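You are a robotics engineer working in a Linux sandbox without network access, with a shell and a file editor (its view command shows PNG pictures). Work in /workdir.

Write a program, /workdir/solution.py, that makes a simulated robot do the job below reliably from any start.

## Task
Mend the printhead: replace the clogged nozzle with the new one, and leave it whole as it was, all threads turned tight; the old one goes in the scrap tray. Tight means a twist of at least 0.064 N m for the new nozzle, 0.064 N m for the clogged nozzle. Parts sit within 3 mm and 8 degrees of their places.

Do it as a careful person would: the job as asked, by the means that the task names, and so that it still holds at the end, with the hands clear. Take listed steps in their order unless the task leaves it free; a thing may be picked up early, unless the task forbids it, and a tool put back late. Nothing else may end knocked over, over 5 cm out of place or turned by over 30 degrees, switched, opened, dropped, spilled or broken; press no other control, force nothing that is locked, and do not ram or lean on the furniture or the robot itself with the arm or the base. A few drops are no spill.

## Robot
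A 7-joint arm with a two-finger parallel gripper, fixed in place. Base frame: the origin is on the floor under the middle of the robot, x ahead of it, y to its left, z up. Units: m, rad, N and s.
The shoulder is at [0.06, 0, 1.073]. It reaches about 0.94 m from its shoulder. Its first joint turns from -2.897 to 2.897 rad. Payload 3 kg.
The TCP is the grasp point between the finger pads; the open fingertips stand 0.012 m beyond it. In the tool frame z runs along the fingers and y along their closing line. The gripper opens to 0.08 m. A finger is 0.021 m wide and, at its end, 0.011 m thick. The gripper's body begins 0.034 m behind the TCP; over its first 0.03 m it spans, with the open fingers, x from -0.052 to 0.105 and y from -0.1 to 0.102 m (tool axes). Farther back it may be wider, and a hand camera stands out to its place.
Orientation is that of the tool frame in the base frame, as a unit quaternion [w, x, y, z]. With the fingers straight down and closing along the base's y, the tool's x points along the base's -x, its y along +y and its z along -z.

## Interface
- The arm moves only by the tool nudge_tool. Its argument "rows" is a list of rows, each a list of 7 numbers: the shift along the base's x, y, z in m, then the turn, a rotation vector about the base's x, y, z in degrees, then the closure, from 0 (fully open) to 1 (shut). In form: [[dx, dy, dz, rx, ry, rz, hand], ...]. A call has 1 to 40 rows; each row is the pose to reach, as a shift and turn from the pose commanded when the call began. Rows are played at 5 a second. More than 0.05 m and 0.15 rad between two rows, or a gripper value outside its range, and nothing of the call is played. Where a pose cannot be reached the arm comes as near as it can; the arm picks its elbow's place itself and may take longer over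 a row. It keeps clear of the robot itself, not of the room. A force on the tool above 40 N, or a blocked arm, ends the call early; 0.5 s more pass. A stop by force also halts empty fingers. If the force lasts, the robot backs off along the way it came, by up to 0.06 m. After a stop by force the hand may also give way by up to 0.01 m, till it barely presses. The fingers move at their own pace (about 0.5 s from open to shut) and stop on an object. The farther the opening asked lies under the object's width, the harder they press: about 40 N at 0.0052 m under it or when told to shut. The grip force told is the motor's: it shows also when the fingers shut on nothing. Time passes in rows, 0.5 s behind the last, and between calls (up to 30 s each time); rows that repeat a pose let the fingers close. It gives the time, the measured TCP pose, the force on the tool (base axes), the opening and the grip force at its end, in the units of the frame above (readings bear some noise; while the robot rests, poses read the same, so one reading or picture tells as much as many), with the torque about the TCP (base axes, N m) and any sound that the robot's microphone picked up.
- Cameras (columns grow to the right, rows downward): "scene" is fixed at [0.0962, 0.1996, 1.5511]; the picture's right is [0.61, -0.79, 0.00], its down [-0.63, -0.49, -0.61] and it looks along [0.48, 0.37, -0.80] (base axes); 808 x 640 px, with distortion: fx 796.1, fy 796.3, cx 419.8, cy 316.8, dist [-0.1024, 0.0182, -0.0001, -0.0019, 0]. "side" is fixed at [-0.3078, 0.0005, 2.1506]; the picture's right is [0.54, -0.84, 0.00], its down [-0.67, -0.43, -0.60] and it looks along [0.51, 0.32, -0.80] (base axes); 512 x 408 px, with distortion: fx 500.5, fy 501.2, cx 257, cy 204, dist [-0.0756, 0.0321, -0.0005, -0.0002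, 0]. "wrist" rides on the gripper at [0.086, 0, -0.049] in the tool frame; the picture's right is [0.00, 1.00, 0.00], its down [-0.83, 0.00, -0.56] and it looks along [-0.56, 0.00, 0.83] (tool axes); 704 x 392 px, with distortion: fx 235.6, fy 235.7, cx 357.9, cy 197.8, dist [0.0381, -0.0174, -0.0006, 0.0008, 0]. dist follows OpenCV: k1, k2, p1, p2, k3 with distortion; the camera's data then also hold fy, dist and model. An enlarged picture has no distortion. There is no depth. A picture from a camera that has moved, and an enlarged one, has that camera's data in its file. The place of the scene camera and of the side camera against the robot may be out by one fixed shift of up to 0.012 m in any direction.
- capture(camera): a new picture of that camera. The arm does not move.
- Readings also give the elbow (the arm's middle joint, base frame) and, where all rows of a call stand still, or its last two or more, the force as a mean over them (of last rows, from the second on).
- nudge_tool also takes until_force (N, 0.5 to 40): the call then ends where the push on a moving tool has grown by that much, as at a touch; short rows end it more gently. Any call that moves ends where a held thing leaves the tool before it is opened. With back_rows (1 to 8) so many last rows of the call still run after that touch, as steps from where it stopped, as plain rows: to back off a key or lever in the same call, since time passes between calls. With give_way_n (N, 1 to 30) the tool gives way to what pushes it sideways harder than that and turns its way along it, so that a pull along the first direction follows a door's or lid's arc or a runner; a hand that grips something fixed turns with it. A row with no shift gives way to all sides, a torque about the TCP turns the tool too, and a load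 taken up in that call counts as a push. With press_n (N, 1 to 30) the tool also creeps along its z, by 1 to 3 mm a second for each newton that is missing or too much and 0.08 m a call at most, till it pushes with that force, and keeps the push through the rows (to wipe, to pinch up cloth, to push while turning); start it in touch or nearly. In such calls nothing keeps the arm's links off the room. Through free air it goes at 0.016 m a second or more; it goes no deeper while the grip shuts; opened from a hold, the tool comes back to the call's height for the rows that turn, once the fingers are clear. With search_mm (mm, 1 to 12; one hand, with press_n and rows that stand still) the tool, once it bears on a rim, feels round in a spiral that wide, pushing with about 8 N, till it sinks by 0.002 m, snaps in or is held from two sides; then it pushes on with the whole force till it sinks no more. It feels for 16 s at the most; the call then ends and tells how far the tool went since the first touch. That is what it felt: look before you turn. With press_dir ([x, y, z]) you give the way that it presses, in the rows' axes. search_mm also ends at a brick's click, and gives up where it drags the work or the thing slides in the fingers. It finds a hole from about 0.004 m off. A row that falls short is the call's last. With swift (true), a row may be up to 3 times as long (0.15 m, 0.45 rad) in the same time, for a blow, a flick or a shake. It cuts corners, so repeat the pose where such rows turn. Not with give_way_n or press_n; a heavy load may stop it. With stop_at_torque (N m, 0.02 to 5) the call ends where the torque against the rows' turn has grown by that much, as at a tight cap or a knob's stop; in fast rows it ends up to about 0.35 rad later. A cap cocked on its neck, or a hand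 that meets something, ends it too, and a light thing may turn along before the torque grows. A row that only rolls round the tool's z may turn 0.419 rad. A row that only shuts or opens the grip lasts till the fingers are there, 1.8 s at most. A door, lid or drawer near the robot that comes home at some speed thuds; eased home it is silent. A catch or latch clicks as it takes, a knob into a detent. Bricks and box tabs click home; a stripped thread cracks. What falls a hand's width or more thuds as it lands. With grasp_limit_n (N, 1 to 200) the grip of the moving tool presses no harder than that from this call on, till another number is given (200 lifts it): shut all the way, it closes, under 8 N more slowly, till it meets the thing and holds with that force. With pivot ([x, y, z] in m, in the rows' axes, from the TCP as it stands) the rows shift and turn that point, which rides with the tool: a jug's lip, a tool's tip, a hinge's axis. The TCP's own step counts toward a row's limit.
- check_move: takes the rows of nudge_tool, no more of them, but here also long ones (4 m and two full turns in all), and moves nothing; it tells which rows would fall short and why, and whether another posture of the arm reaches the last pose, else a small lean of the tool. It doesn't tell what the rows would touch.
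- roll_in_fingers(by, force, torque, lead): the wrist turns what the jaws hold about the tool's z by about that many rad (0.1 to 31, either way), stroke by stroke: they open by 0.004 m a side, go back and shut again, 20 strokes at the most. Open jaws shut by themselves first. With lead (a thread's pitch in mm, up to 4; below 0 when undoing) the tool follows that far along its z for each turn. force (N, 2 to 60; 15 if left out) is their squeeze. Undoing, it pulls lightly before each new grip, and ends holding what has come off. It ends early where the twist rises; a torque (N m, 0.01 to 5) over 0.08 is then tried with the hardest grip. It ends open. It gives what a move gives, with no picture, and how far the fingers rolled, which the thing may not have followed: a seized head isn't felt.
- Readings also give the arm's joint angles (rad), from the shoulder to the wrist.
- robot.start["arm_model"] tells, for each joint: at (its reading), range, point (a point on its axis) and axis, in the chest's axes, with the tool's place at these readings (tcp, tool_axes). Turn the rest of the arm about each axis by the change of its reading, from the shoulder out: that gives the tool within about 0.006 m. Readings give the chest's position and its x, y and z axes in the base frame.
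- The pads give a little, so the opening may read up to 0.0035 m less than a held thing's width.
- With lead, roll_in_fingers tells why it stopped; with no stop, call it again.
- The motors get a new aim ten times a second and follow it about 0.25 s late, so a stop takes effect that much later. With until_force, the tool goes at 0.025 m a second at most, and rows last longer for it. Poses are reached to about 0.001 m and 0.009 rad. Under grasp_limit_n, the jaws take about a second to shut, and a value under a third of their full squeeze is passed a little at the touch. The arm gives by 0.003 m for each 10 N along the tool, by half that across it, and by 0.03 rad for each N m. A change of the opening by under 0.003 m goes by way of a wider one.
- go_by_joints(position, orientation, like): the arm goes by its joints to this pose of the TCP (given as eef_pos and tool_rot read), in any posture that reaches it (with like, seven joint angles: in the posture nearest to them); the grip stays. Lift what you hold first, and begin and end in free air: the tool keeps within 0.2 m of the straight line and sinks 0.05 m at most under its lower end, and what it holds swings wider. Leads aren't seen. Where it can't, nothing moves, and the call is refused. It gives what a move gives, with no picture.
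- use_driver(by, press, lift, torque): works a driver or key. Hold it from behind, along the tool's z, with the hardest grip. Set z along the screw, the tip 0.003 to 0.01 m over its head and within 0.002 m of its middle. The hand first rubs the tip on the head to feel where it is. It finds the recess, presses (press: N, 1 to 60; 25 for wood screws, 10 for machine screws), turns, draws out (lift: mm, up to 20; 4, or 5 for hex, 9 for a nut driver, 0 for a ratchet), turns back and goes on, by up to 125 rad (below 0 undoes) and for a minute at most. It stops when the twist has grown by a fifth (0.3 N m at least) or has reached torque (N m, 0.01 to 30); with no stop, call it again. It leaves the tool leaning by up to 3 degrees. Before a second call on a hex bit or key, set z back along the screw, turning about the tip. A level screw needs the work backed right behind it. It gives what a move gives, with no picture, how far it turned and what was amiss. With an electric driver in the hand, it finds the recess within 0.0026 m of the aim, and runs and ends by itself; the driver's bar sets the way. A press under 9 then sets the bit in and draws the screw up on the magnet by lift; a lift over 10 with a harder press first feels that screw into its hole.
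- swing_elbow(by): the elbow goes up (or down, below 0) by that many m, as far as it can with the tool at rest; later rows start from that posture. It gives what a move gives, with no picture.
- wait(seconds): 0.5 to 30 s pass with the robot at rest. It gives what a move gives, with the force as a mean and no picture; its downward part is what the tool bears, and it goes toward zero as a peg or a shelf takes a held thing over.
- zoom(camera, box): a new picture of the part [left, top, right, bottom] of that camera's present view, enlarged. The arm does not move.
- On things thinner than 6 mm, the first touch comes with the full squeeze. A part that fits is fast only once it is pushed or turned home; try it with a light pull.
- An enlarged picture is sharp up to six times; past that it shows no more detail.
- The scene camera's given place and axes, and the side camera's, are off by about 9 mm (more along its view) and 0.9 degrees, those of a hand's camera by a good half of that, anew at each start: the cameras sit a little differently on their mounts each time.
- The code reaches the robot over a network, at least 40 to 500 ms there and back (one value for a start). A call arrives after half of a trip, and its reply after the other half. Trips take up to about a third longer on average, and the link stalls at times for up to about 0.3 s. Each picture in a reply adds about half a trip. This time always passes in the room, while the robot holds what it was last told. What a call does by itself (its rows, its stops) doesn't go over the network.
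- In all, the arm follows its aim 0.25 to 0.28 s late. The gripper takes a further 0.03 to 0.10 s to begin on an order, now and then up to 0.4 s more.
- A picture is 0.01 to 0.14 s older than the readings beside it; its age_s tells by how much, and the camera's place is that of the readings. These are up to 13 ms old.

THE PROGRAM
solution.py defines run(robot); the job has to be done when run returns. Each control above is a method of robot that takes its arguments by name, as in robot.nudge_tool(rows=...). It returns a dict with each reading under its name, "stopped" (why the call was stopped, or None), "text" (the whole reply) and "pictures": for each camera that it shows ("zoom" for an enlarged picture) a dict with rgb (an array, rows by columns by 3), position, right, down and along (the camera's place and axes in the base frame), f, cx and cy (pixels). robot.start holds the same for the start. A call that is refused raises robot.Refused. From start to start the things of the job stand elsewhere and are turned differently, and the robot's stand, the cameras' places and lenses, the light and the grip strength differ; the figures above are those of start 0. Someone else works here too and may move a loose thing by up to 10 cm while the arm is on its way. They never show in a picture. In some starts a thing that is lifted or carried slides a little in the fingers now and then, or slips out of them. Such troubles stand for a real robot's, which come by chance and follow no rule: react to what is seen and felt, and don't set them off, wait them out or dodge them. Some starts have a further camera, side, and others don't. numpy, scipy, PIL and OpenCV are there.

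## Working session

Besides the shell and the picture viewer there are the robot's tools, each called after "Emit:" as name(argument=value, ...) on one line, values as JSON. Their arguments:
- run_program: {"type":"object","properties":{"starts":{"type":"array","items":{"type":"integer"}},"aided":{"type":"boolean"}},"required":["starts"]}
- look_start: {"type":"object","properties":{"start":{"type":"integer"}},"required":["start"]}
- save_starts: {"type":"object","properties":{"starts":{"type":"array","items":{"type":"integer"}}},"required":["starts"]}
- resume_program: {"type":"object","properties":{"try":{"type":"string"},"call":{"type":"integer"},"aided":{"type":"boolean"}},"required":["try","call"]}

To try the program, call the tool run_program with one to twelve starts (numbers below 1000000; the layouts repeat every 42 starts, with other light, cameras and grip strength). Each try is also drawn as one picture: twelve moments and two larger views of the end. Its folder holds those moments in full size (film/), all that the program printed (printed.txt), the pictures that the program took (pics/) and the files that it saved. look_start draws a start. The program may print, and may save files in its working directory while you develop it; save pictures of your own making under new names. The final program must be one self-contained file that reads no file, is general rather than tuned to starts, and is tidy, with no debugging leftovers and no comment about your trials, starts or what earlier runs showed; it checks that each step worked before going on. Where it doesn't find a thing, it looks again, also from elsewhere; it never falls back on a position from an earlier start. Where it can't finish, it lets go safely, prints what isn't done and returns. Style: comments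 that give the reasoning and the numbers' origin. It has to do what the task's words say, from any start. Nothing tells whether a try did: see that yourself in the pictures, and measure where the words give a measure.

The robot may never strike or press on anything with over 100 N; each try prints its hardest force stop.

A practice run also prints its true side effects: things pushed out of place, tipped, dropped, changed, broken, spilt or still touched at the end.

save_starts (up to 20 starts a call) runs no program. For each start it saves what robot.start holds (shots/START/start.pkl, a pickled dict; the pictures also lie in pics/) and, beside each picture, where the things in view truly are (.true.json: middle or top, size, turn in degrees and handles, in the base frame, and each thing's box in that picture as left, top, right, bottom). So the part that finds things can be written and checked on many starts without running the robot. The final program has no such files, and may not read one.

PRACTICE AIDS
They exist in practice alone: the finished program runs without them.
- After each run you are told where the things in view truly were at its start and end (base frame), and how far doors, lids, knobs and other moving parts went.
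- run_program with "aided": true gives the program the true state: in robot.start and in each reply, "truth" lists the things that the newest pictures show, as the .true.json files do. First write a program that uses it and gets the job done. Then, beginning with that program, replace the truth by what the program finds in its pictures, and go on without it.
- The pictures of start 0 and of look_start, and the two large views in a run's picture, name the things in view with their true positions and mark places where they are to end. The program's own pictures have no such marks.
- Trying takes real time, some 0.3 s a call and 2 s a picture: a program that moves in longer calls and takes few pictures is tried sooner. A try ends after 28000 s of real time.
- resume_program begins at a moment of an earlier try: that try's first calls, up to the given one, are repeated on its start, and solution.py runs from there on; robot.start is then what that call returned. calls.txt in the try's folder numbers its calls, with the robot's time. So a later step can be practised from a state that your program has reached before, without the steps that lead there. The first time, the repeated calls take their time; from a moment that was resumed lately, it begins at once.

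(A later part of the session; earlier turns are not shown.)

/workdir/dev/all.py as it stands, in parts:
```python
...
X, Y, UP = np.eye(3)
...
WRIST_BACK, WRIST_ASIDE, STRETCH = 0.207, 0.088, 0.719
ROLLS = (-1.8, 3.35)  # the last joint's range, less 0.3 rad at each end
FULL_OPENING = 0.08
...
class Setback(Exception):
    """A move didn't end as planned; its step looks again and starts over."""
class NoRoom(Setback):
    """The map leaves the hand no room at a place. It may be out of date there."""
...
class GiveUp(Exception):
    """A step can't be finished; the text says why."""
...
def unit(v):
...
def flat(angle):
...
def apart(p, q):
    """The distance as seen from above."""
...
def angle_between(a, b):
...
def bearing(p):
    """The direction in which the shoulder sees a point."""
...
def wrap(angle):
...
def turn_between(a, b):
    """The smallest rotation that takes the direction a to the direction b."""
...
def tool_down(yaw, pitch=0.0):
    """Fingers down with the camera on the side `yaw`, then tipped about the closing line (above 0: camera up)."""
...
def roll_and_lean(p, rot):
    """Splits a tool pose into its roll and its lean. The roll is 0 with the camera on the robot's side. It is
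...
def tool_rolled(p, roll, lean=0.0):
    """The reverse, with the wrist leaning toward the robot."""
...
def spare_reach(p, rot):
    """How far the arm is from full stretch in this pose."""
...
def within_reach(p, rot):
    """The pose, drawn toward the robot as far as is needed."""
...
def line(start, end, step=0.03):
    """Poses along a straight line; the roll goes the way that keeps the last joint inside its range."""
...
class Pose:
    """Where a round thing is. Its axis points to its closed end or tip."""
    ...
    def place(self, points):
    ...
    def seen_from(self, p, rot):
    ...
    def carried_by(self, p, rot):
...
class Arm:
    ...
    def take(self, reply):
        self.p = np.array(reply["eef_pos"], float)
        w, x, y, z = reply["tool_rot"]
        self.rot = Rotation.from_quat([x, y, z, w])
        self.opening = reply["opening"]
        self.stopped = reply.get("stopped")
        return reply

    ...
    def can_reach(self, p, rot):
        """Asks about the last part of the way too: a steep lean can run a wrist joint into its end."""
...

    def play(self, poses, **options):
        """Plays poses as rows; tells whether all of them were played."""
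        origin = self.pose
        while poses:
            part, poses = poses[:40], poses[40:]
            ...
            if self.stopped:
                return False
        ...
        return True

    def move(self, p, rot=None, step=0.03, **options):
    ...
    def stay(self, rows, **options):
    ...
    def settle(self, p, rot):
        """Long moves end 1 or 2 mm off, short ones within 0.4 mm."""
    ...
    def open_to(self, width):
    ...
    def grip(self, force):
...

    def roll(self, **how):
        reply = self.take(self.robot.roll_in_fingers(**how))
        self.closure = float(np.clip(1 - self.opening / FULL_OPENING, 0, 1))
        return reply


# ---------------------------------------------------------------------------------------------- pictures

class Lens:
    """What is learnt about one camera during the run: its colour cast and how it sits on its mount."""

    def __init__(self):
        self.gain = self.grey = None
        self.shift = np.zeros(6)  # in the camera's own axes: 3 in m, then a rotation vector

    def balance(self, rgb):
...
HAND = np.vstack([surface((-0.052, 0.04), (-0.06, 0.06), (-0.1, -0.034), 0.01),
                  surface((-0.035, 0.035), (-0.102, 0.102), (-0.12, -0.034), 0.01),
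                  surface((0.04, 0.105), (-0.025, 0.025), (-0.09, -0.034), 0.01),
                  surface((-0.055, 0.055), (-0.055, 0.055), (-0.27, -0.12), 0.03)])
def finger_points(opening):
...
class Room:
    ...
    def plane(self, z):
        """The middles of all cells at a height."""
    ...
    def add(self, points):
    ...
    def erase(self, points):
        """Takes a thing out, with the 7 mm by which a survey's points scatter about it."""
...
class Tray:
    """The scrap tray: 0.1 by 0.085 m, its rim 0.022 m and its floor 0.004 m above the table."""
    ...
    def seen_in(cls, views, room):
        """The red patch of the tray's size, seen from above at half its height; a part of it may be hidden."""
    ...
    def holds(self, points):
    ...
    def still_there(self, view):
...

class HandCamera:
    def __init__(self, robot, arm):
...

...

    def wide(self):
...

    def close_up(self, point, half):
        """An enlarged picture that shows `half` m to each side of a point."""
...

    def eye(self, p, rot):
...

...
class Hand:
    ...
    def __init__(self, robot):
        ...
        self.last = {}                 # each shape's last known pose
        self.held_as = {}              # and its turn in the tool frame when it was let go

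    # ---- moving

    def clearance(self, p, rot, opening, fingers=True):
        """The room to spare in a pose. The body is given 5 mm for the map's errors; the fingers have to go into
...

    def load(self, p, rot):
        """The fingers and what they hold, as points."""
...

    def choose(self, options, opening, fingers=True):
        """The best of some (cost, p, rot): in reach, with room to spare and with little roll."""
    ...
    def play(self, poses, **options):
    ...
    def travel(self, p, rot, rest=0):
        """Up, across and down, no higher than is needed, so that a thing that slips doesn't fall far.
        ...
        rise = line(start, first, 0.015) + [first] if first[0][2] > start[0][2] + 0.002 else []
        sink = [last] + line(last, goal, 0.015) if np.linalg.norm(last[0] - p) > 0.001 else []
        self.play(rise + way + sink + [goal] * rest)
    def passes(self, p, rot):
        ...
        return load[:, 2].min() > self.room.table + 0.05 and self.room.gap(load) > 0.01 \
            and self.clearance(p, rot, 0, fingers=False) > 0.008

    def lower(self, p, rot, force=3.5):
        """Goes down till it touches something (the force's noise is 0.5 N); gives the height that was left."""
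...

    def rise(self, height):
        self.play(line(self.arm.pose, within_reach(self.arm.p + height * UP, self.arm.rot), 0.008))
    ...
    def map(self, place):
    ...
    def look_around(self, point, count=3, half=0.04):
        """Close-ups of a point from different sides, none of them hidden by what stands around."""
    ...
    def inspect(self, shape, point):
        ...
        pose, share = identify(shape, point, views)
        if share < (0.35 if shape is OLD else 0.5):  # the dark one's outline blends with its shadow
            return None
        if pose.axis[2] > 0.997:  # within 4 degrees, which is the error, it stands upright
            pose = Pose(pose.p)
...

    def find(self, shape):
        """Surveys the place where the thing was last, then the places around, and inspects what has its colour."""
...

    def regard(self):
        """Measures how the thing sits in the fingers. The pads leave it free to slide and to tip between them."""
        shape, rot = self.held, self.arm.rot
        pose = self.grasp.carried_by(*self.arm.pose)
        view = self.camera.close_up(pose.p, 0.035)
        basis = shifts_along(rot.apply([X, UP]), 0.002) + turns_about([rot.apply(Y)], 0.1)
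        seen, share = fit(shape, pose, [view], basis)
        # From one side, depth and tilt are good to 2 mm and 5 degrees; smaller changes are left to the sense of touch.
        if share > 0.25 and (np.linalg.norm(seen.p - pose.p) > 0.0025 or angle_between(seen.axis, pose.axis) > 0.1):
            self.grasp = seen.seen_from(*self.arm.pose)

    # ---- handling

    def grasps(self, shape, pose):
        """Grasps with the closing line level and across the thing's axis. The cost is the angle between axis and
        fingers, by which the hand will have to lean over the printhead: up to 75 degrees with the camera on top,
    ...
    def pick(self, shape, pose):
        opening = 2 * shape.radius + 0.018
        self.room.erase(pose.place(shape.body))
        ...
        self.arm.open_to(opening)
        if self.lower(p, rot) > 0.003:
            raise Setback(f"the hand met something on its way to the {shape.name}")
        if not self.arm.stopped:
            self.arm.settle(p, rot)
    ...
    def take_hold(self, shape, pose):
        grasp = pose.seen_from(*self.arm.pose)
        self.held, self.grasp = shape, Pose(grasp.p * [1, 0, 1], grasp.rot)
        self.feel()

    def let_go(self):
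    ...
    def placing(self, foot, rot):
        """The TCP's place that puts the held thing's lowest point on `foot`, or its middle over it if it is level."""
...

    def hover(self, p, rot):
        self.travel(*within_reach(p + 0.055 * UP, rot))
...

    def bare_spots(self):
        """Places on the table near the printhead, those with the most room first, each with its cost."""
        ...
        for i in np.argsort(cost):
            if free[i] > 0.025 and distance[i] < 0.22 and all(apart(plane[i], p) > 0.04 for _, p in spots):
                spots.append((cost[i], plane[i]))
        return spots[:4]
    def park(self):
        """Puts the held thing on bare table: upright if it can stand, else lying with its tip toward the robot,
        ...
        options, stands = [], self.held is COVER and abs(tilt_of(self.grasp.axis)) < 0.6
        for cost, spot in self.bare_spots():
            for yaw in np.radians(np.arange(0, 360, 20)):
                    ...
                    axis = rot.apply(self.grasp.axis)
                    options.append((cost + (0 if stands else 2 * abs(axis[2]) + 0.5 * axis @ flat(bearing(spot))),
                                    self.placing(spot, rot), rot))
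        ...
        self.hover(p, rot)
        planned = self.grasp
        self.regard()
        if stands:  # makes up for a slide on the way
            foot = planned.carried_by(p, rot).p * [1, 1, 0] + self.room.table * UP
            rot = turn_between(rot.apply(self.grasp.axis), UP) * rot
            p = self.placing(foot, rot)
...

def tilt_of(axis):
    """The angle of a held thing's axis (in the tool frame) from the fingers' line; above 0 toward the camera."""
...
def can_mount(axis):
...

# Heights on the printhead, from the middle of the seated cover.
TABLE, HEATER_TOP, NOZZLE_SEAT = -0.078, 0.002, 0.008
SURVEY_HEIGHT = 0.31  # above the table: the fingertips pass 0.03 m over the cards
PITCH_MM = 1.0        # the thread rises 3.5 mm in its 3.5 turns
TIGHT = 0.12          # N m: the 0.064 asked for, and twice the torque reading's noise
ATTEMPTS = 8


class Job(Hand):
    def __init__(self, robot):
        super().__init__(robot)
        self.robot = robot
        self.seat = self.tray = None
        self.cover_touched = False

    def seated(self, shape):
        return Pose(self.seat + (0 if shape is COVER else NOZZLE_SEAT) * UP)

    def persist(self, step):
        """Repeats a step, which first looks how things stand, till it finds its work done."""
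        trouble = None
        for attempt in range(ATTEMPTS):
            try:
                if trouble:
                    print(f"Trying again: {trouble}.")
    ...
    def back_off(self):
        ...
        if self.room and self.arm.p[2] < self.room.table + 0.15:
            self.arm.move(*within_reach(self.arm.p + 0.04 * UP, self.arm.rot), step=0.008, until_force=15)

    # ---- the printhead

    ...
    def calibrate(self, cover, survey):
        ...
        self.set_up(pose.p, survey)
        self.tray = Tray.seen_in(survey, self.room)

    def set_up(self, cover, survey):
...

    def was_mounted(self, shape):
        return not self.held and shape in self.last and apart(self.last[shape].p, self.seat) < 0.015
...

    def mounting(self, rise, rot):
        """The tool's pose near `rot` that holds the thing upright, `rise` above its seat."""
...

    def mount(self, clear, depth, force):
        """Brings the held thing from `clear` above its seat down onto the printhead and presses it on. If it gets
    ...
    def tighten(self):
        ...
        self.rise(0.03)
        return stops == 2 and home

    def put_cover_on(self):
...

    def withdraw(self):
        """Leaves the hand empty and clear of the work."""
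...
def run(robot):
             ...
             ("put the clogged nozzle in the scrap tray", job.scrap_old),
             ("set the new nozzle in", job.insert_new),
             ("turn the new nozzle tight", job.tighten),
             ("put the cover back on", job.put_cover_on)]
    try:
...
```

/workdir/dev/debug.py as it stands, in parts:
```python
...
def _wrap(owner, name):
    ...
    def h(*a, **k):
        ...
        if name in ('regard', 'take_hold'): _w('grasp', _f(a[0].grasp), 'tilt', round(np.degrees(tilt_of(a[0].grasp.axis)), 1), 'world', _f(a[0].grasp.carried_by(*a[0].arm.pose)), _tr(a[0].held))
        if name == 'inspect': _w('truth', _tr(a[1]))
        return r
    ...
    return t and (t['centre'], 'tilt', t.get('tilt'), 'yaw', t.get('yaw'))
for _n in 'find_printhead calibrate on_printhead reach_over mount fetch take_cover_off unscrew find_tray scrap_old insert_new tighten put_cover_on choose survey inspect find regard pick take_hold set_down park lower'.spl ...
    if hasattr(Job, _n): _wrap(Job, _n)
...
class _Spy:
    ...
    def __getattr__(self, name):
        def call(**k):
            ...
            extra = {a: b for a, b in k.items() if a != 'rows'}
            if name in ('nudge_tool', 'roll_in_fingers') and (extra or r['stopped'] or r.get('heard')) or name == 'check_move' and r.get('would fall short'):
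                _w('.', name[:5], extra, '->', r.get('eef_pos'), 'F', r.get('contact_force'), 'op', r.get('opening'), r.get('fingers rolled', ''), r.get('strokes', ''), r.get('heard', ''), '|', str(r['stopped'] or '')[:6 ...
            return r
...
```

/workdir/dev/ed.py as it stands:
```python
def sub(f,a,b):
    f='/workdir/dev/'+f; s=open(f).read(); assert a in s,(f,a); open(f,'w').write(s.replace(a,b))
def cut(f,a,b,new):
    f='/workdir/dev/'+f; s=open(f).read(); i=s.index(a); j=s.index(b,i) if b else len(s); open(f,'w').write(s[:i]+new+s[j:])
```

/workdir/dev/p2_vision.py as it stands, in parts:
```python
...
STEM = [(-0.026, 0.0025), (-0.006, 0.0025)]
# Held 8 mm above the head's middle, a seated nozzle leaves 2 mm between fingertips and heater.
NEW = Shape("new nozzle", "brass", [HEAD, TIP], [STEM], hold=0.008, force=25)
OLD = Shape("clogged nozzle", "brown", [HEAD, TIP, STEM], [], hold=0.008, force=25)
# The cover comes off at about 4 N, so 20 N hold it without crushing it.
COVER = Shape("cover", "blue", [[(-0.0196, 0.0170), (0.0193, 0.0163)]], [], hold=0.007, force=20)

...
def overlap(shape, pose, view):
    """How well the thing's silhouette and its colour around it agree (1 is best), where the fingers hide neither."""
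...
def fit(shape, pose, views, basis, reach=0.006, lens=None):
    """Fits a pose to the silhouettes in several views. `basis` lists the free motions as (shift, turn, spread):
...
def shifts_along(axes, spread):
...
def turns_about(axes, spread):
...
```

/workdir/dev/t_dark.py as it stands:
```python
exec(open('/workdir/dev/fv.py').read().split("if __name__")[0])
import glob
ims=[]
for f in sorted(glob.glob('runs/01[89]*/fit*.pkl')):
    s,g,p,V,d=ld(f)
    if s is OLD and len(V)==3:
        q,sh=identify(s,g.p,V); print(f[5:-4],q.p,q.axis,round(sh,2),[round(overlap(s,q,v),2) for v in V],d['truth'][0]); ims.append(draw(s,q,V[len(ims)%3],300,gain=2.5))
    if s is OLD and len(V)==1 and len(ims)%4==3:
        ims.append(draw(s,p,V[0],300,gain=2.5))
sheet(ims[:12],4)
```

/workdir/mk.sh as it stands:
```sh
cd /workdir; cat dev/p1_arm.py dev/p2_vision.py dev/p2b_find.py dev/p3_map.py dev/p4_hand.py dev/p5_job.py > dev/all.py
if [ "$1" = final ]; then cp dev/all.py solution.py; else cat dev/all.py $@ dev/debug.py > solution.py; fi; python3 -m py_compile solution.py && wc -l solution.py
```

View /workdir/c.png

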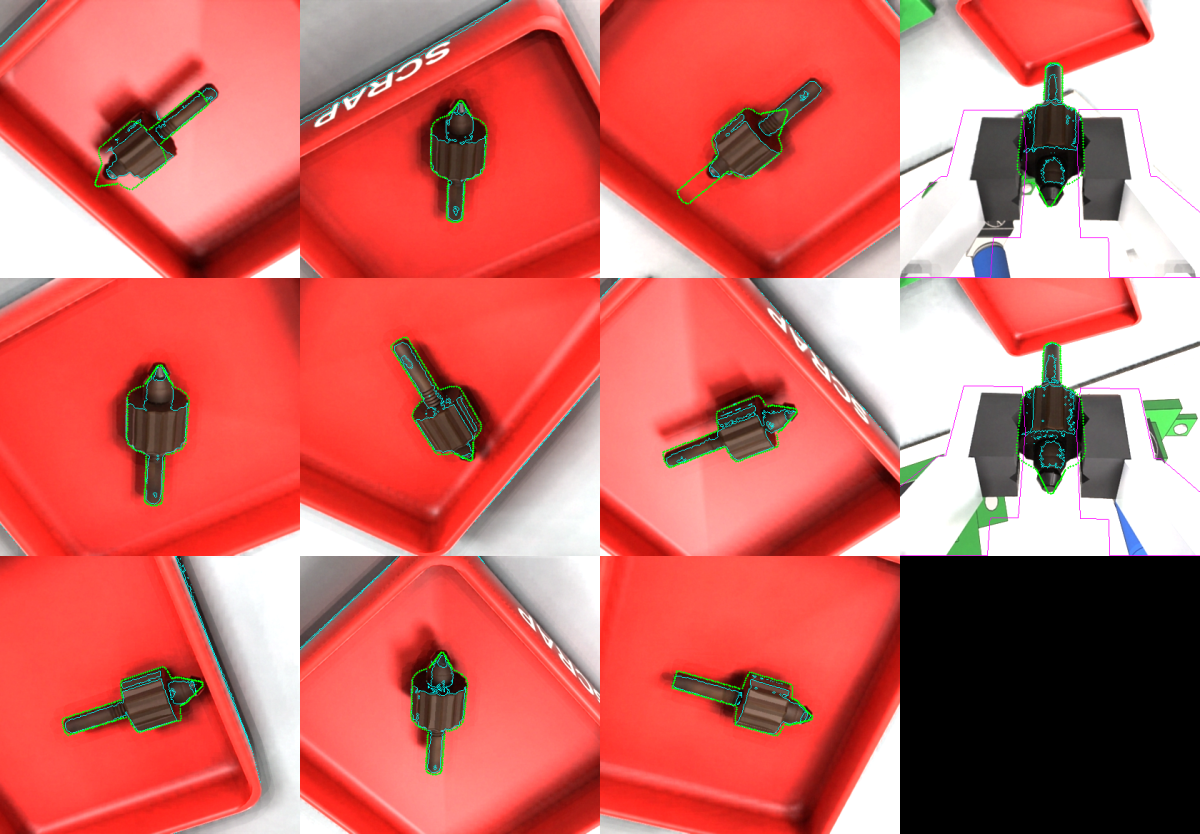

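```bash
cd /workdir; for v in "(r < 0.42 * grey) \& (r > 1.25 * b - 2) \& (r < 2.2 * g + 12)" "(r < 0.42 * grey) \& (r > 1.25 * b - 2) \& (r < 2.5 * g + 20)" "(r < 0.38 * grey) \& (r > 1.25 * b - 2) \& (r > g - 2)"; do sed -i "s/^    \"brown\": lambda r, g, b, grey: .*/    \"brown\": lambda r, g, b, grey: $v,/" dev/p2_vision.py; sh mk.sh >/dev/null; python3 dev/t_dark.py | sed 's/np.float64//g' | awk -F']' '{print $3}' | awk '{printf "%s %s%s%s | ",$1,$2,$3,$4}'; echo; done
```

```text
0.72 [(0.8),(0.82),(0.84) | 0.79 [(0.89),(0.87),(0.89) | 0.75 [(0.83),(0.84),(0.84) | 0.79 [(0.87),(0.89),(0.89) | 0.77 [(0.58),(0.9),(0.82) | 0.77 [(0.74),(0.86),(0.87) | 0.75 [(0.85),(0.88),(0.74) | 0.74 [(0.81),(0.87),(0.88) | 0.69 [(0.86),(0.82),(0.89) | 
0.71 [(0.86),(0.88),(0.89) | 0.68 [(0.81),(0.83),(0.88) | 0.71 [(0.88),(0.89),(0.89) | 0.69 [(0.87),(0.89),(0.87) | 0.71 [(0.59),(0.91),(0.8) | 0.68 [(0.76),(0.84),(0.89) | 0.66 [(0.84),(0.86),(0.76) | 0.63 [(0.82),(0.88),(0.82) | 0.65 [(0.84),(0.82),(0.9) | 
0.65 [(0.69),(0.85),(0.9) | 0.62 [(0.68),(0.77),(0.78) | 0.69 [(0.8),(0.84),(0.89) | 0.6 [(0.75),(0.79),(0.84) | 0.56 [(0.53),(0.84),(0.71) | 0.63 [(0.65),(0.79),(0.87) | 0.6 [(0.71),(0.77),(0.73) | 0.6 [(0.71),(0.83),(0.8) | 0.6 [(0.53),(0.6),(0.88) | 
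```

```bash
cd /workdir; sed -i 's/^    "brown": lambda r, g, b, grey: .*/    "brown": lambda r, g, b, grey: (r < 0.42 * grey) \& (r > 1.25 * b - 2) \& (r < 2.2 * g + 12),/' dev/p2_vision.py
python3 - <<'E'
exec(open('dev/ed.py').read())
# ---- arm
sub('p1_arm.py',"""        self.opening = reply["opening"]
        self.stopped = reply.get("stopped")
""","""        self.opening, self.joints = reply["opening"], reply["joint angles"]
        self.stopped = reply.get("stopped") or reply.get("out of reach, approached as far as the arm can")
""")
cut('p1_arm.py',"    def roll(self",None,'''    def roll(self, **how):
        reply = self.take(self.robot.roll_in_fingers(**how))
        self.closure = float(np.clip(1 - self.opening / FULL_OPENING, 0, 1))
        return reply

    def unwind(self):
        """The wrist's strokes can leave the last joint at its end and the elbow out to one side."""
        roll = wrap(roll_and_lean(*self.pose)[0] + self.joints[6]) - self.joints[6]
        back = np.clip(roll, ROLLS[0] + 0.6, ROLLS[1] - 0.6) - roll
        steps = int(np.ceil(abs(back) / 0.13))
        if not ROLLS[0] < roll < ROLLS[1]:
            self.play([(self.p, Rotation.from_rotvec(back * (k + 1) / steps * UP) * self.rot) for k in range(steps)])
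        if abs(self.joints[2]) > 0.5:  # the third joint reads 0 with the elbow on top
            self.take(self.robot.swing_elbow(by=0.4))
''')
# ---- shapes
sub('p2_vision.py',"""# Held 8 mm above the head's middle, a seated nozzle leaves 2 mm between fingertips and heater.
""","""# Held 5 mm above the head's middle, a nozzle set on its thread leaves 2 mm between fingertips and heater.
""")
sub('p2_vision.py',"[STEM], hold=0.008","[STEM], hold=0.005")
sub('p2_vision.py',"[], hold=0.008","[], hold=0.005")
sub('p2_vision.py',"hold=0.007, force=20","hold=0.0, force=20")
sub('p2_vision.py',"# The cover comes off at about 4 N, so 20 N hold it without crushing it.","# The cover comes off at about 4 N, so 20 N hold it without crushing it; held at its middle, it has room to slide.")
# ---- hand
sub('p4_hand.py',"        self.held_as = {}              # and its turn in the tool frame when it was let go\n","        self.held_as = {}              # and its turn in the tool frame when it was let go\n        self.blocked = []              # the poses in which the fingers met something unforeseen\n")
cut('p4_hand.py',"    def clearance(self","    def load(self",'''    def clearance(self, p, rot):
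        """The room that the hand's body and the wrist have to spare in a pose, less 5 mm for the map's errors."""
        z = rot.apply(UP)
        side = -UP - 0.5 * flat(bearing(p))
        wrist = p - WRIST_BACK * z + WRIST_ASIDE * unit(side - (side @ z) * z)
        body = np.vstack([p + rot.apply(HAND), wrist + 0.055 * np.vstack([np.eye(3), -np.eye(3)])])
        return min(self.room.gap(body), body[:, 2].min() - self.room.table) - 0.005

''')
cut('p4_hand.py',"    def choose(self","    def play(self",'''    def choose(self, options, opening=None):
        """The best of some (cost, p, rot): in reach, with room to spare and with little roll. The fingers, if their
        opening is given, feel their way, so a lack of room for them is only a cost."""
        ranked, p = [], self.room.middle
        for cost, p, rot in options:
            roll, reach = roll_and_lean(p, rot)[0], spare_reach(p, rot)
            if not (ROLLS[0] < roll < ROLLS[1] and reach > 0.002):
                continue
            gap = self.clearance(p, rot)
            if gap < 0:
                continue
            cost += 0.02 * abs(roll) + 5 * max(0, 0.012 - reach) + 30 * max(0, 0.012 - gap)
            if opening:
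                finger_gap = self.room.gap(p + rot.apply(finger_points(opening)))
                cost += 60 * max(0, 0.007 - finger_gap) + (2 if finger_gap == 0 else 0)
            cost += 3 * sum(np.linalg.norm(p - q) < 0.01 and (rot * r.inv()).magnitude() < 0.3 for q, r in self.blocked)
            ranked.append((cost, p, rot))
        for _, *pose in sorted(ranked, key=lambda option: option[0])[:25]:
            if self.arm.can_reach(*pose):
                return pose
        raise NoRoom(p)

    def feel(self):
        """Notices an empty grip. A nozzle that has slid to its tip still keeps the fingers 7 mm apart."""
        if self.held and not 0.003 < self.arm.opening < 2 * self.held.radius + 0.006:
            lost, self.held = self.held, None
            self.last[lost] = self.grasp.carried_by(*self.arm.pose)
            raise Setback(f"the {lost.name} is not in the fingers")

''')
sub('p4_hand.py',"and self.clearance(p, rot, 0, fingers=False) > 0.008","and self.clearance(p, rot) > 0.008")
sub('p4_hand.py',"        sink = [last] + line(last, goal, 0.015) if","        sink = [last] + line(last, goal, 0.012) if")
cut('p4_hand.py',"    def lower(self","    def rise(self",'''    def lower(self, p, rot, slack, force=3.5):
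        """Goes down till it touches something (the force's noise is 0.5 N), which may be `slack` before the end."""
        self.arm.move(p, rot, step=0.005, until_force=force)
        self.feel()
        if self.arm.p[2] - p[2] > slack:
            self.blocked.append((p, rot))
            raise Setback("the hand met something on its way down")

''')
sub('p4_hand.py',"if share < (0.35 if shape is OLD else 0.5):  # the dark one's outline blends with its shadow","if share < 0.45:  # the right thing gives 0.6 or more, a wrong pose 0.3")
cut('p4_hand.py',"    def regard(self","    # ---- handling",'''    def regard(self):
        """Measures how the thing sits in the fingers. The pads leave it free to slide and to tip between them."""
        shape, (x, y, z) = self.held, self.arm.rot.apply(np.eye(3))
        pose = self.grasp.carried_by(*self.arm.pose)
        view = self.camera.close_up(pose.p + 0.005 * z, 0.04)
        down = -UP - (-UP @ y) * y
        guesses = [(20 * slide + 0.3 * abs(tip), Pose(pose.p + slide * down, Rotation.from_rotvec(tip * y) * pose.rot))
                   for slide in np.arange(-0.006, 0.03, 0.002) for tip in np.arange(-3, 4) * 0.2]
        _, guess = max(guesses, key=lambda g: overlap(shape, g[1], view) - 0.1 * abs(g[0]))
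        seen, share = fit(shape, guess, [view], shifts_along([x, z], 0.002) + turns_about([y], 0.1))
        # From one side, depth and tilt are good to 2 mm and 5 degrees; smaller changes are left to the sense of touch.
        if share > 0.25 and (np.linalg.norm(seen.p - pose.p) > 0.0025 or angle_between(seen.axis, pose.axis) > 0.1):
            self.grasp = seen.seen_from(*self.arm.pose)

''')
sub('p4_hand.py',"(20 * slide + 0.3 * abs(tip), ","(2 * abs(slide) + 0.05 * abs(tip), ")
sub('p4_hand.py',"- 0.1 * abs(g[0]))","- g[0])")
sub('p4_hand.py',"""        if self.lower(p, rot) > 0.003:
            raise Setback(f"the hand met something on its way to the {shape.name}")
""","""        self.lower(p, rot, 0.003)
""")
cut('p4_hand.py',"    def hover(self","    def bare_spots",'''    def hover(self, options):
        """Goes above the best of some (cost, foot, rot) at which to set the held thing down, and gives these two."""
        p, rot = self.choose([(cost, self.placing(foot, rot), rot) for cost, foot, rot in options],
                             2 * self.held.radius + SPARE_OPENING)
        foot = p - self.placing(np.zeros(3), rot)
        self.travel(*within_reach(p + 0.055 * UP, rot))
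        self.regard()
        return foot, rot

    def set_down(self, foot, rot):
        shape = self.held
        self.lower(self.placing(foot, rot) - 0.004 * UP, rot, 0.011, force=2.5)
        self.let_go()
        self.rise(0.05)
        self.room.add(self.last[shape].place(shape.body))

''')
cut('p4_hand.py',"                    options.append((cost + (0 if stands","def tilt_of",'''                    options.append((cost + (0 if stands else 2 * abs(axis[2]) + 0.5 * axis @ flat(bearing(spot))), spot, rot))
        foot, rot = self.hover(options)
        if stands:  # makes up for a slide on the way
            rot = turn_between(rot.apply(self.grasp.axis), UP) * rot
        self.set_down(foot, rot)


''')
sub('p4_hand.py',"2 * shape.radius + 0.018","2 * shape.radius + SPARE_OPENING")
sub('p4_hand.py',"class HandCamera:","""SPARE_OPENING = 0.018  # 9 mm beside a thing for each finger
SURVEY_HEIGHT = 0.31   # above the table: the fingertips pass 0.03 m over the cards


class HandCamera:""")
sub('p4_hand.py',"            if free[i] > 0.025 and distance[i] < 0.22 and all(apart(plane[i], p) > 0.04 for _, p in spots):","            if free[i] > 0.025 and distance[i] < 0.22 and all(apart(plane[i], p) > 0.04 for p, _ in spots + self.blocked):")
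sub('p4_hand.py',"spots.append((cost[i], plane[i]))","spots.append((plane[i], cost[i]))")
sub('p4_hand.py',"for cost, spot in self.bare_spots():","for spot, cost in self.bare_spots():")
sub('p4_hand.py',"""        self.held, self.grasp = shape, Pose(grasp.p * [1, 0, 1], grasp.rot)
        self.feel()
""","""        self.held, self.grasp = shape, Pose(grasp.p * [1, 0, 1], grasp.rot)
        self.feel()
""")

# ---- job
cut('p5_job.py',"# Heights on the printhead","    def persist",'''# Heights on the printhead, from the middle of the seated cover.
TABLE, HEATER_TOP, NOZZLE_SEAT = -0.078, 0.002, 0.008
PITCH_MM = 1.0     # the thread rises 3.5 mm in its 3.5 turns
TURN_HOLD = 0.008  # turned from this high, a seated nozzle leaves 2 mm between fingertips and heater
TIGHT = 0.12       # N m: the 0.064 asked for, and well over twice the torque reading's noise
ATTEMPTS = 12


class Job(Hand):
    def __init__(self, robot):
        super().__init__(robot)
        self.robot = robot
        self.seat = self.tray = None
        self.cover_touched = self.old_loose = False

    def seated(self, shape):
        return Pose(self.seat + (0 if shape is COVER else NOZZLE_SEAT) * UP)

    def rise_of(self, shape, pose):
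        """How far above its seat a thing sits upright on the printhead; infinite if it doesn't."""
        on = apart(pose.p, self.seat) < 0.005 and pose.axis[2] > 0.985
        return pose.p[2] - self.seated(shape).p[2] if on else np.inf

''')
sub('p5_job.py',"step=0.008, until_force=15)\n","step=0.008, until_force=15)\n        self.arm.unwind()\n")
cut('p5_job.py',"    def was_mounted","    def mounting",'''    def locate(self, shape):
        """A thing's pose. If it was last near the printhead, it is first sought on there, home or not."""
        seated = self.seated(shape)
        if shape in self.last and apart(self.last[shape].p, self.seat) < 0.05:
            self.arm.open_to(FULL_OPENING)
            views = self.look_around(seated.p + 0.004 * UP, count=2)
            guess = max((Pose(seated.p + rise * UP) for rise in np.arange(0, 0.026, 0.002)),
                        key=lambda pose: sum(overlap(shape, pose, view) for view in views))
            pose, share = fit(shape, guess, views, shifts_along(np.eye(3), 0.003) + turns_about([X, Y], 0.05), 0.004)
            if share > 0.55 and self.rise_of(shape, pose) < np.inf:
                return self.remember(shape, pose)
        return self.find(shape)

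    def reach_over(self, shape, height):
        """Brings the open fingers round a thing on the printhead, along its axis, to a height above its seat."""
        p = self.seated(shape).p + height * UP
        p, rot = self.choose([(0, p, tool_rolled(p, roll)) for roll in np.radians(np.arange(-90, 181, 15))])
        self.arm.open_to(2 * shape.radius + SPARE_OPENING)
        above = p + (shape.top + 0.012) * UP  # the fingertips level with its top
        self.travel(*within_reach(above + 0.012 * UP, rot))
        self.arm.settle(*within_reach(above, rot))
        self.lower(p, rot, 0.002)
        self.arm.settle(p, rot)

    def lift_off(self, shape, pose):
        """Grips a thing on the printhead and draws it straight up, till it is 0.01 m clear of what it sat on."""
        self.arm.grip(shape.force)
        self.take_hold(shape, pose)
        self.room.erase(self.seated(shape).place(shape.body))
        if shape is COVER:
            self.room.add(self.seated(OLD).place(OLD.body))
        height = self.seated(shape).p[2] + DEPTH[shape] + 0.01 - pose.p[2]
        self.play(line(self.arm.pose, (self.arm.p + height * UP, self.arm.rot), 0.004))
        self.arm.unwind()
        self.regard()

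    def take(self, shape, pose):
        rise = self.rise_of(shape, pose)
        if rise < np.inf:
            self.reach_over(shape, rise + shape.hold)
            self.lift_off(shape, pose)
        else:
            self.pick(shape, pose)
            self.rise(0.05)
            self.regard()

''')
sub('p5_job.py',"PITCH_MM = 1.0 ","# How far each thing goes down from its first touch to its seat: the stem's length; the cover's rim past the tip.\nDEPTH = {NEW: 0.02, OLD: 0.02, COVER: 0.043}\nPITCH_MM = 1.0 ")
cut('p5_job.py',"    def mount(self","    def withdraw",'''    def mount(self, most, force):
        """Brings the held thing down onto the printhead, feels round for the way in and presses it on.
        Lets go once it is less than `most` above its seat. What is held badly for that is laid down anew instead."""
        shape, options = self.held, []
        if not can_mount(self.grasp.axis):
            return self.park()
        for turn in np.radians(np.arange(-180, 180, 15)):
            p, rot = self.mounting(0.002, Rotation.from_rotvec(turn * UP) * self.grasp.rot.inv())
            # The cover is round, but it goes back turned as it was where the hand has room for that.
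            options.append((0.5 * abs(turn) if shape is COVER else 0, p, rot))
        _, rot = self.choose(options)
        self.travel(*within_reach(*self.mounting(DEPTH[shape] + 0.024, rot)))  # high enough even after a slide
        self.regard()
        self.arm.settle(*self.mounting(DEPTH[shape] + 0.003, rot))
        self.feel()
        self.arm.stay(3, press_n=force, press_dir=[0, 0, -1], search_mm=5)
        self.feel()
        if self.grasp.carried_by(*self.arm.pose).p[2] - self.seated(shape).p[2] > most:
            raise Setback(f"the {shape.name} did not go onto the printhead")
        self.let_go()
        self.rise(0.045)
        self.room.add(self.last[shape].place(shape.body))

    # ---- the tray

    def find_tray(self):
        """Looks round from above where it was, which is over the table in case the nozzle slips; then surveys."""
        tray, self.tray, views = self.tray, None, []
        if tray:
            self.room.erase(tray.walls)
            for roll in (0, 1.5, 3, -1.5):
                p = tray.pose.p + 0.15 * UP
                self.travel(*within_reach(p, tool_rolled(p, roll)), rest=1)
                views.append(self.camera.wide())
                self.tray = Tray.seen_in(views, self.room)
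                if self.tray:
                    break
        side = flat(bearing(self.seat) + np.pi / 2)
        for offset in (0, 0.18, -0.18):
            self.tray = self.tray or Tray.seen_in(self.map(self.seat + offset * side), self.room)
        if not self.tray:
            raise GiveUp("the scrap tray can't be found")
        self.room.add(self.tray.walls)

    def lay_in_tray(self):
        """Set down aslant, its foot to one side, a nozzle tips over and lies in the middle of the tray."""
        options = []
        for yaw in self.tray.pose.rot.as_rotvec()[2] + np.radians(np.arange(0, 360, 15)):
            for pitch in np.radians(np.arange(-40, 41, 10)):
                rot = tool_down(yaw, pitch)
                axis = rot.apply(self.grasp.axis)
                foot = self.tray.pose.p + Tray.FLOOR * UP
                if 0.2 < axis[2] < 0.99:
                    foot = foot - 0.022 * unit(axis * [1, 1, 0])
                options.append((2 * max(abs(axis[2]), 0.85) + 0.05 * abs(pitch), foot, rot))
        foot, rot = self.hover(options)
        if self.tray.still_there(self.camera.wide()):
            self.set_down(foot, rot)
        else:
            self.find_tray()

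    # ---- the steps

    def take_cover_off(self):
        if not self.held:
            pose = self.locate(COVER) if self.cover_touched else self.seated(COVER)
            self.cover_touched = True
            if pose.p[2] < self.room.table + 0.05:  # it has dropped, and lies too low to be in the hand's way
                return True
            self.take(COVER, pose)
        self.park()
        return True

    def unscrew(self):
        if not self.tray:
            self.find_tray()  # with empty fingers
        for force in (25, 40, 60):
            if self.old_loose:
                return True
            self.reach_over(OLD, TURN_HOLD)
            for _ in range(2):  # one call's strokes may not be enough for the thread's 3.5 turns
                self.arm.roll(by=-3 * 2 * np.pi, force=force, lead=-PITCH_MM)
                if self.arm.opening < 2 * OLD.radius + 0.002:  # it ends holding what has come off, else open
                    self.old_loose = True
                    self.lift_off(OLD, Pose(self.arm.p - TURN_HOLD * UP))
                    return True
            self.rise(0.03)
            self.arm.unwind()
        raise GiveUp("the clogged nozzle doesn't come loose")

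    def scrap_old(self):
        if not self.held:
            pose = self.locate(OLD)
            if not self.tray.holds(pose.place(OLD.body)) or not self.tray.still_there(self.camera.wide()):
                self.find_tray()
            if self.tray.holds(pose.place(OLD.body)):
                return True
            self.take(OLD, pose)
        self.lay_in_tray()
        return False

    def insert_new(self):
        if not self.held:
            pose = self.locate(NEW)
            if self.rise_of(NEW, pose) < 0.008:  # it rests on its thread, 3.5 mm up
                return True
            self.take(NEW, pose)
        self.mount(most=0.013, force=4)
        return False

    def tighten(self):
        rise = self.rise_of(NEW, self.last[NEW])
        self.reach_over(NEW, TURN_HOLD + max(rise - 0.001, 0))
        rolled, stops = 0.0, 0
        while stops < 2 and rolled < 6 * 2 * np.pi:
            # One stop might be noise; it is tight when a second call stops without getting any farther.
            reply = self.arm.roll(by=2 * 2 * np.pi, force=25, lead=PITCH_MM, torque=TIGHT)
            rolled += max(reply["fingers rolled"], 0.5)
            stops = 0 if "torque" not in str(reply["stopped"]) else stops + 1 if reply["fingers rolled"] < 0.5 else 1
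        # A stop long before the thread's end means that the nozzle has caught askew.
        home = rise - rolled / (2 * np.pi) * PITCH_MM / 1000 < 0.0025
        if stops == 2 and not home:
            self.arm.roll(by=-rolled - np.pi, force=40, lead=-PITCH_MM)
            self.arm.open_to(2 * NEW.radius + SPARE_OPENING)
        self.rise(0.03)
        self.arm.unwind()
        if stops == 2 and home:
            return True
        self.persist(self.insert_new)
        return False

    def put_cover_on(self):
        if not self.held:
            pose = self.locate(COVER)
            rise = self.rise_of(COVER, pose)
            if rise < 0.0012 and angle_between(pose.axis, UP) < 0.05:  # twice the measurement's errors
                return True
            if rise < 0.015:
                self.reach_over(COVER, rise + COVER.hold)
                self.arm.grip(2 * COVER.force)
                self.arm.stay(10, press_n=15)
                self.arm.open_to(2 * COVER.radius + SPARE_OPENING)
                self.rise(0.045)
                return False
            self.take(COVER, pose)
        # It snaps home at 5 to 10 N. Held aslant, it is only set on, and pressed home from above afterwards.
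        self.mount(most=0.015, force=12 if abs(tilt_of(self.grasp.axis)) < 0.1 else 4)
        return False

''')
cut('p4_hand.py',"        if pose.axis[2] > 0.997:  # within","    def find(self",'''        # Within 4 degrees, which is the error, it stands upright.
        return self.remember(shape, Pose(pose.p) if pose.axis[2] > 0.997 else pose)

    def remember(self, shape, pose):
        """A thing's turn about its own axis can't be seen, so the one last known is kept."""
        if shape in self.last:
            pose = Pose(pose.p, turn_between(self.last[shape].axis, pose.axis) * self.last[shape].rot)
        self.last[shape] = pose
        return pose

''')
sub('p5_job.py',"        self.tray = Tray.seen_in(survey, self.room)\n","        self.tray = Tray.seen_in(survey, self.room)\n")
sub('debug.py',"calibrate on_printhead reach_over mount fetch","calibrate locate reach_over mount lift_off")
sub('debug.py',"or name == 'check_move' and","or name == 'swing_elbow' or r.get('out of reach, approached as far as the arm can') or name == 'check_move' and")
sub('debug.py',"or str(r.get('would fall short', ''))[:90])","or str(r.get('would fall short') or r.get('out of reach, approached as far as the arm can') or '')[:90], r.get('joint angles') if name != 'nudge_tool' else '')")
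sub('debug.py',"if name == 'inspect'","if name in ('inspect', 'locate')")
E
sh mk.sh; python3 -m pyflakes dev/all.py 2>&1 | head
```

```text
1531 solution.py
python3.13: No module named pyflakes
```

```bash
cd /workdir; python3 - <<'E'
exec(open('dev/ed.py').read())
cut('p5_job.py',"    def insert_new","        self.reach_over(NEW, TURN_HOLD",'''    def fit_new(self):
        if not self.held:
            pose = self.locate(NEW)
            rise = self.rise_of(NEW, pose)
            if rise < 0.008:  # it rests on its thread, 3.5 mm up
                return self.tighten(rise)
            self.take(NEW, pose)
        self.mount(most=0.013, force=4)
        return False

    def tighten(self, rise):
''')
sub('p5_job.py',"""        if stops == 2 and home:
            return True
        self.persist(self.insert_new)
        return False
""","""        return stops == 2 and home
""")
sub('p5_job.py',"""             ("set the new nozzle in", job.insert_new),
             ("turn the new nozzle tight", job.tighten),
""","""             ("screw the new nozzle in tight", job.fit_new),
""")
sub('p5_job.py',"""            raise GiveUp("the scrap tray can't be found")
        self.room.add(self.tray.walls)
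""","""            raise GiveUp("the scrap tray can't be found")
""")
sub('p5_job.py',"""        options = []
        for yaw in self.tray""","""        self.room.add(self.tray.walls)
        options = []
        for yaw in self.tray""")
sub('p5_job.py',"""        self.regard()
        self.arm.settle(*self.mounting""","""        planned = self.grasp
        self.regard()
        if angle_between(planned.axis, self.grasp.axis) > 0.15:
            raise Setback(f"the {shape.name} has tipped in the fingers")
        self.arm.settle(*self.mounting""")
sub('debug.py',"insert_new","fit_new")
E
sh mk.sh; cat > dev/lint.py <<'E'
import ast,builtins,re,sys
src=open('/workdir/dev/all.py').read(); t=ast.parse(src)
names=[n.id for n in ast.walk(t) if isinstance(n,ast.Name) and isinstance(n.ctx,ast.Load)]
attrs=[n.attr for n in ast.walk(t) if isinstance(n,ast.Attribute) and isinstance(n.ctx,ast.Load)]
defs=set(n.id for n in ast.walk(t) if isinstance(n,ast.Name) and isinstance(n.ctx,ast.Store))|{n.name for n in ast.walk(t) if isinstance(n,(ast.FunctionDef,ast.ClassDef))}|{a.arg for a in ast.walk(t) if isinstance(a,ast.arg)}|{(a.asname or a.name) for a in ast.walk(t) if isinstance(a,ast.alias)}|{h.name for h in ast.walk(t) if isinstance(h,ast.ExceptHandler)}
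print('undefined',set(names)-defs-set(dir(builtins)))
print('unused',{d for d in defs if d and d not in names and d not in attrs and not d.startswith('_')})
st={n.attr for n in ast.walk(t) if isinstance(n,ast.Attribute) and isinstance(n.ctx,ast.Store)}
print('unused attrs',st-set(attrs))
print('self undefined',{n.attr for n in ast.walk(t) if isinstance(n,ast.Attribute) and isinstance(n.value,ast.Name) and n.value.id in('self','job')}-st-defs)
print('long',[(i+1,len(l)) for i,l in enumerate(src.split('\n')) if len(l)>120])
E
python3 dev/lint.py
```

```text
1530 solution.py
undefined set()
unused {'run'}
unused attrs set()
self undefined set()
long [(788, 125), (802, 129), (1000, 124), (1090, 122), (1103, 126)]
```

Emit:
run_program(starts=[14,15], aided=true)

```text
start 14: the program ran to its end; ended at 469 s after 181 calls; force stops 0; side effects: none; picture: runs/021_start14/film.png
truly, at the start (base frame, m): new nozzle middle [0.376, 0.612, 0.76], turned 34.0 degrees; heater cover middle [0.28, 0.506, 0.818], turned 0.0 degrees; scrap tray top [0.139, 0.597, 0.744], turned -13.0 degrees; ring finger tip middle [-0.086, 0.498, 0.852], turned to 0.0 degrees (shut 0.0, open 95.0); index finger tip middle [-0.159, 0.498, 0.85], turned to 0.0 degrees (shut 0.0, open 95.0); thumb tip middle [-0.125, 0.498, 0.82], turned to 0.0 degrees (shut 0.0, open 95.0); ring finger link middle [-0.082, 0.498, 0.814], turned to 0.0 degrees (shut 0.0, open 95.0); index finger link middle [-0.167, 0.498, 0.814], turned to 0.0 degrees (shut 0.0, open 95.0); long finger link middle [-0.033, 0.474, 0.795], turned to 85.0 degrees (shut 0.0, open 95.0); printed ring finger middle [-0.079, 0.498, 0.78], turned 0.0 degrees; printed thumb middle [-0.125, 0.498, 0.78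], turned 0.0 degrees; long finger tip middle [-0.031, 0.449, 0.777], turned to 85.0 degrees (shut 0.0, open 95.0); printed long finger middle [-0.033, 0.497, 0.78], turned 0.0 degrees; printed index finger middle [-0.171, 0.498, 0.78], turned 0.0 degrees; little finger link middle [-0.217, 0.48, 0.795], turned to 85.0 degrees (shut 0.0, open 95.0); little finger tip middle [-0.216, 0.461, 0.782], turned to 85.0 degrees (shut 0.0, open 95.0)
truly, at the end (base frame, m): new nozzle middle [0.28, 0.506, 0.821], turned 4.0 degrees; heater cover middle [0.28, 0.506, 0.818], turned 0.0 degrees; clogged nozzle middle [0.138, 0.598, 0.752], turned -177.0 degrees; scrap tray top [0.139, 0.598, 0.744], turned -13.0 degrees; long finger link middle [-0.033, 0.474, 0.795], turned to 85.0 degrees (shut 0.0, open 95.0); long finger tip middle [-0.031, 0.449, 0.777], turned to 85.0 degrees (shut 0.0, open 95.0); nozzle block middle [0.254, 0.593, 0.753], turned 2.0 degrees; ring finger tip middle [-0.086, 0.498, 0.852], turned to 0.0 degrees (shut 0.0, open 95.0); printed long finger middle [-0.033, 0.497, 0.78], turned 0.0 degrees; scrap tray middle [0.139, 0.598, 0.751], turned -13.0 degrees; ring finger link middle [-0.082, 0.498, 0.814], turned to 0.0 degrees (shut 0.0, open 95.0); printed ring finger middle [-0.079, 0.498, 0.78], turned 0.0 degrees; thumb tip middle [-0.125, 0.498, 0.82], turned to 0.0 degrees (shut 0.0, open 95.0); index finger tip middle [-0.159, 0.498, 0.85], turned to 0.0 degrees (shut 0.0, open 95.0)
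truly, parts that move: ring finger tip turns from 0 (shut) to 95 (open) degrees: 0 at the start, 0 to 0 on the way, 0 at the end; index finger tip turns from 0 (shut) to 95 (open) degrees: 0 at the start, 0 to 0 on the way, 0 at the end; thumb tip turns from 0 (shut) to 95 (open) degrees: 0 at the start, 0 to 0 on the way, 0 at the end; ring finger link turns from 0 (shut) to 95 (open) degrees: 0 at the start, 0 to 0 on the way, 0 at the end; index finger link turns from 0 (shut) to 95 (open) degrees: 0 at the start, 0 to 0 on the way, 0 at the end; long finger link turns from 0 (shut) to 95 (open) degrees: 85 at the start, 85 to 85 on the way, 85 at the end; long finger tip turns from 0 (shut) to 95 (open) degrees: 85 at the start, 85 to 85 on the way, 85 at the end; little finger link turns from 0 (shut) to 95 (open) degrees: 85 at the start, 85 to 85 on the way, 85 at the end
The printhead is mended.

start 15: the program ran to its end; ended at 545 s after 183 calls; force stops 0; side effects: none; picture: runs/021_start15/film.png
truly, at the start (base frame, m): new nozzle middle [0.88, 0.037, 0.76], turned 147.0 degrees; heater cover middle [0.803, 0.124, 0.818], turned -45.0 degrees; scrap tray top [0.765, 0.249, 0.744], turned -68.0 degrees; nozzle block middle [0.65, 0.149, 0.753], turned -16.0 degrees
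truly, at the end (base frame, m): new nozzle middle [0.803, 0.124, 0.821], turned 113.0 degrees; heater cover middle [0.803, 0.124, 0.818], turned -45.0 degrees; clogged nozzle middle [0.755, 0.254, 0.752], turned 81.0 degrees; scrap tray top [0.765, 0.249, 0.744], turned -68.0 degrees; nozzle block middle [0.65, 0.149, 0.753], turned -16.0 degrees; long finger link middle [0.559, 0.323, 0.795], turned to 85.0 degrees (shut 0.0, open 95.0); long finger tip middle [0.543, 0.304, 0.777], turned to 85.0 degrees (shut 0.0, open 95.0); ring finger tip middle [0.539, 0.378, 0.852], turned to 0.0 degrees (shut 0.0, open 95.0); scrap tray middle [0.765, 0.249, 0.751], turned -68.0 degrees; printed long finger middle [0.576, 0.34, 0.78], turned -45.0 degrees; ring finger link middle [0.542, 0.374, 0.814], turned to 0.0 degrees (shut 0.0, open 95.0); printed ring finger middle [0.544, 0.373, 0.78], turned -45.0 degrees; thumb tip middle [0.511, 0.405, 0.82], turned to 0.0 degrees (shut 0.0, open 95.0); index finger tip middle [0.487, 0.429, 0.85], turned to 0.0 degrees (shut 0.0, open 95.0); printed thumb middle [0.511, 0.405, 0.78], turned -45.0 degrees; index finger link middle [0.482, 0.435, 0.814], turned to 0.0 degrees (shut 0.0, open 95.0)
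truly, parts that move: long finger link turns from 0 (shut) to 95 (open) degrees: 85 at the start, 85 to 85 on the way, 85 at the end; long finger tip turns from 0 (shut) to 95 (open) degrees: 85 at the start, 85 to 85 on the way, 85 at the end; ring finger tip turns from 0 (shut) to 95 (open) degrees: 0 at the start, 0 to 0 on the way, 0 at the end; ring finger link turns from 0 (shut) to 95 (open) degrees: 0 at the start, 0 to 0 on the way, 0 at the end; thumb tip turns from 0 (shut) to 95 (open) degrees: 0 at the start, 0 to 0 on the way, 0 at the end; index finger tip turns from 0 (shut) to 95 (open) degrees: 0 at the start, 0 to 0 on the way, 0 at the end; index finger link turns from 0 (shut) to 95 (open) degrees: 0 at the start, 0 to 0 on the way, 0 at the end
The printhead is mended.
```

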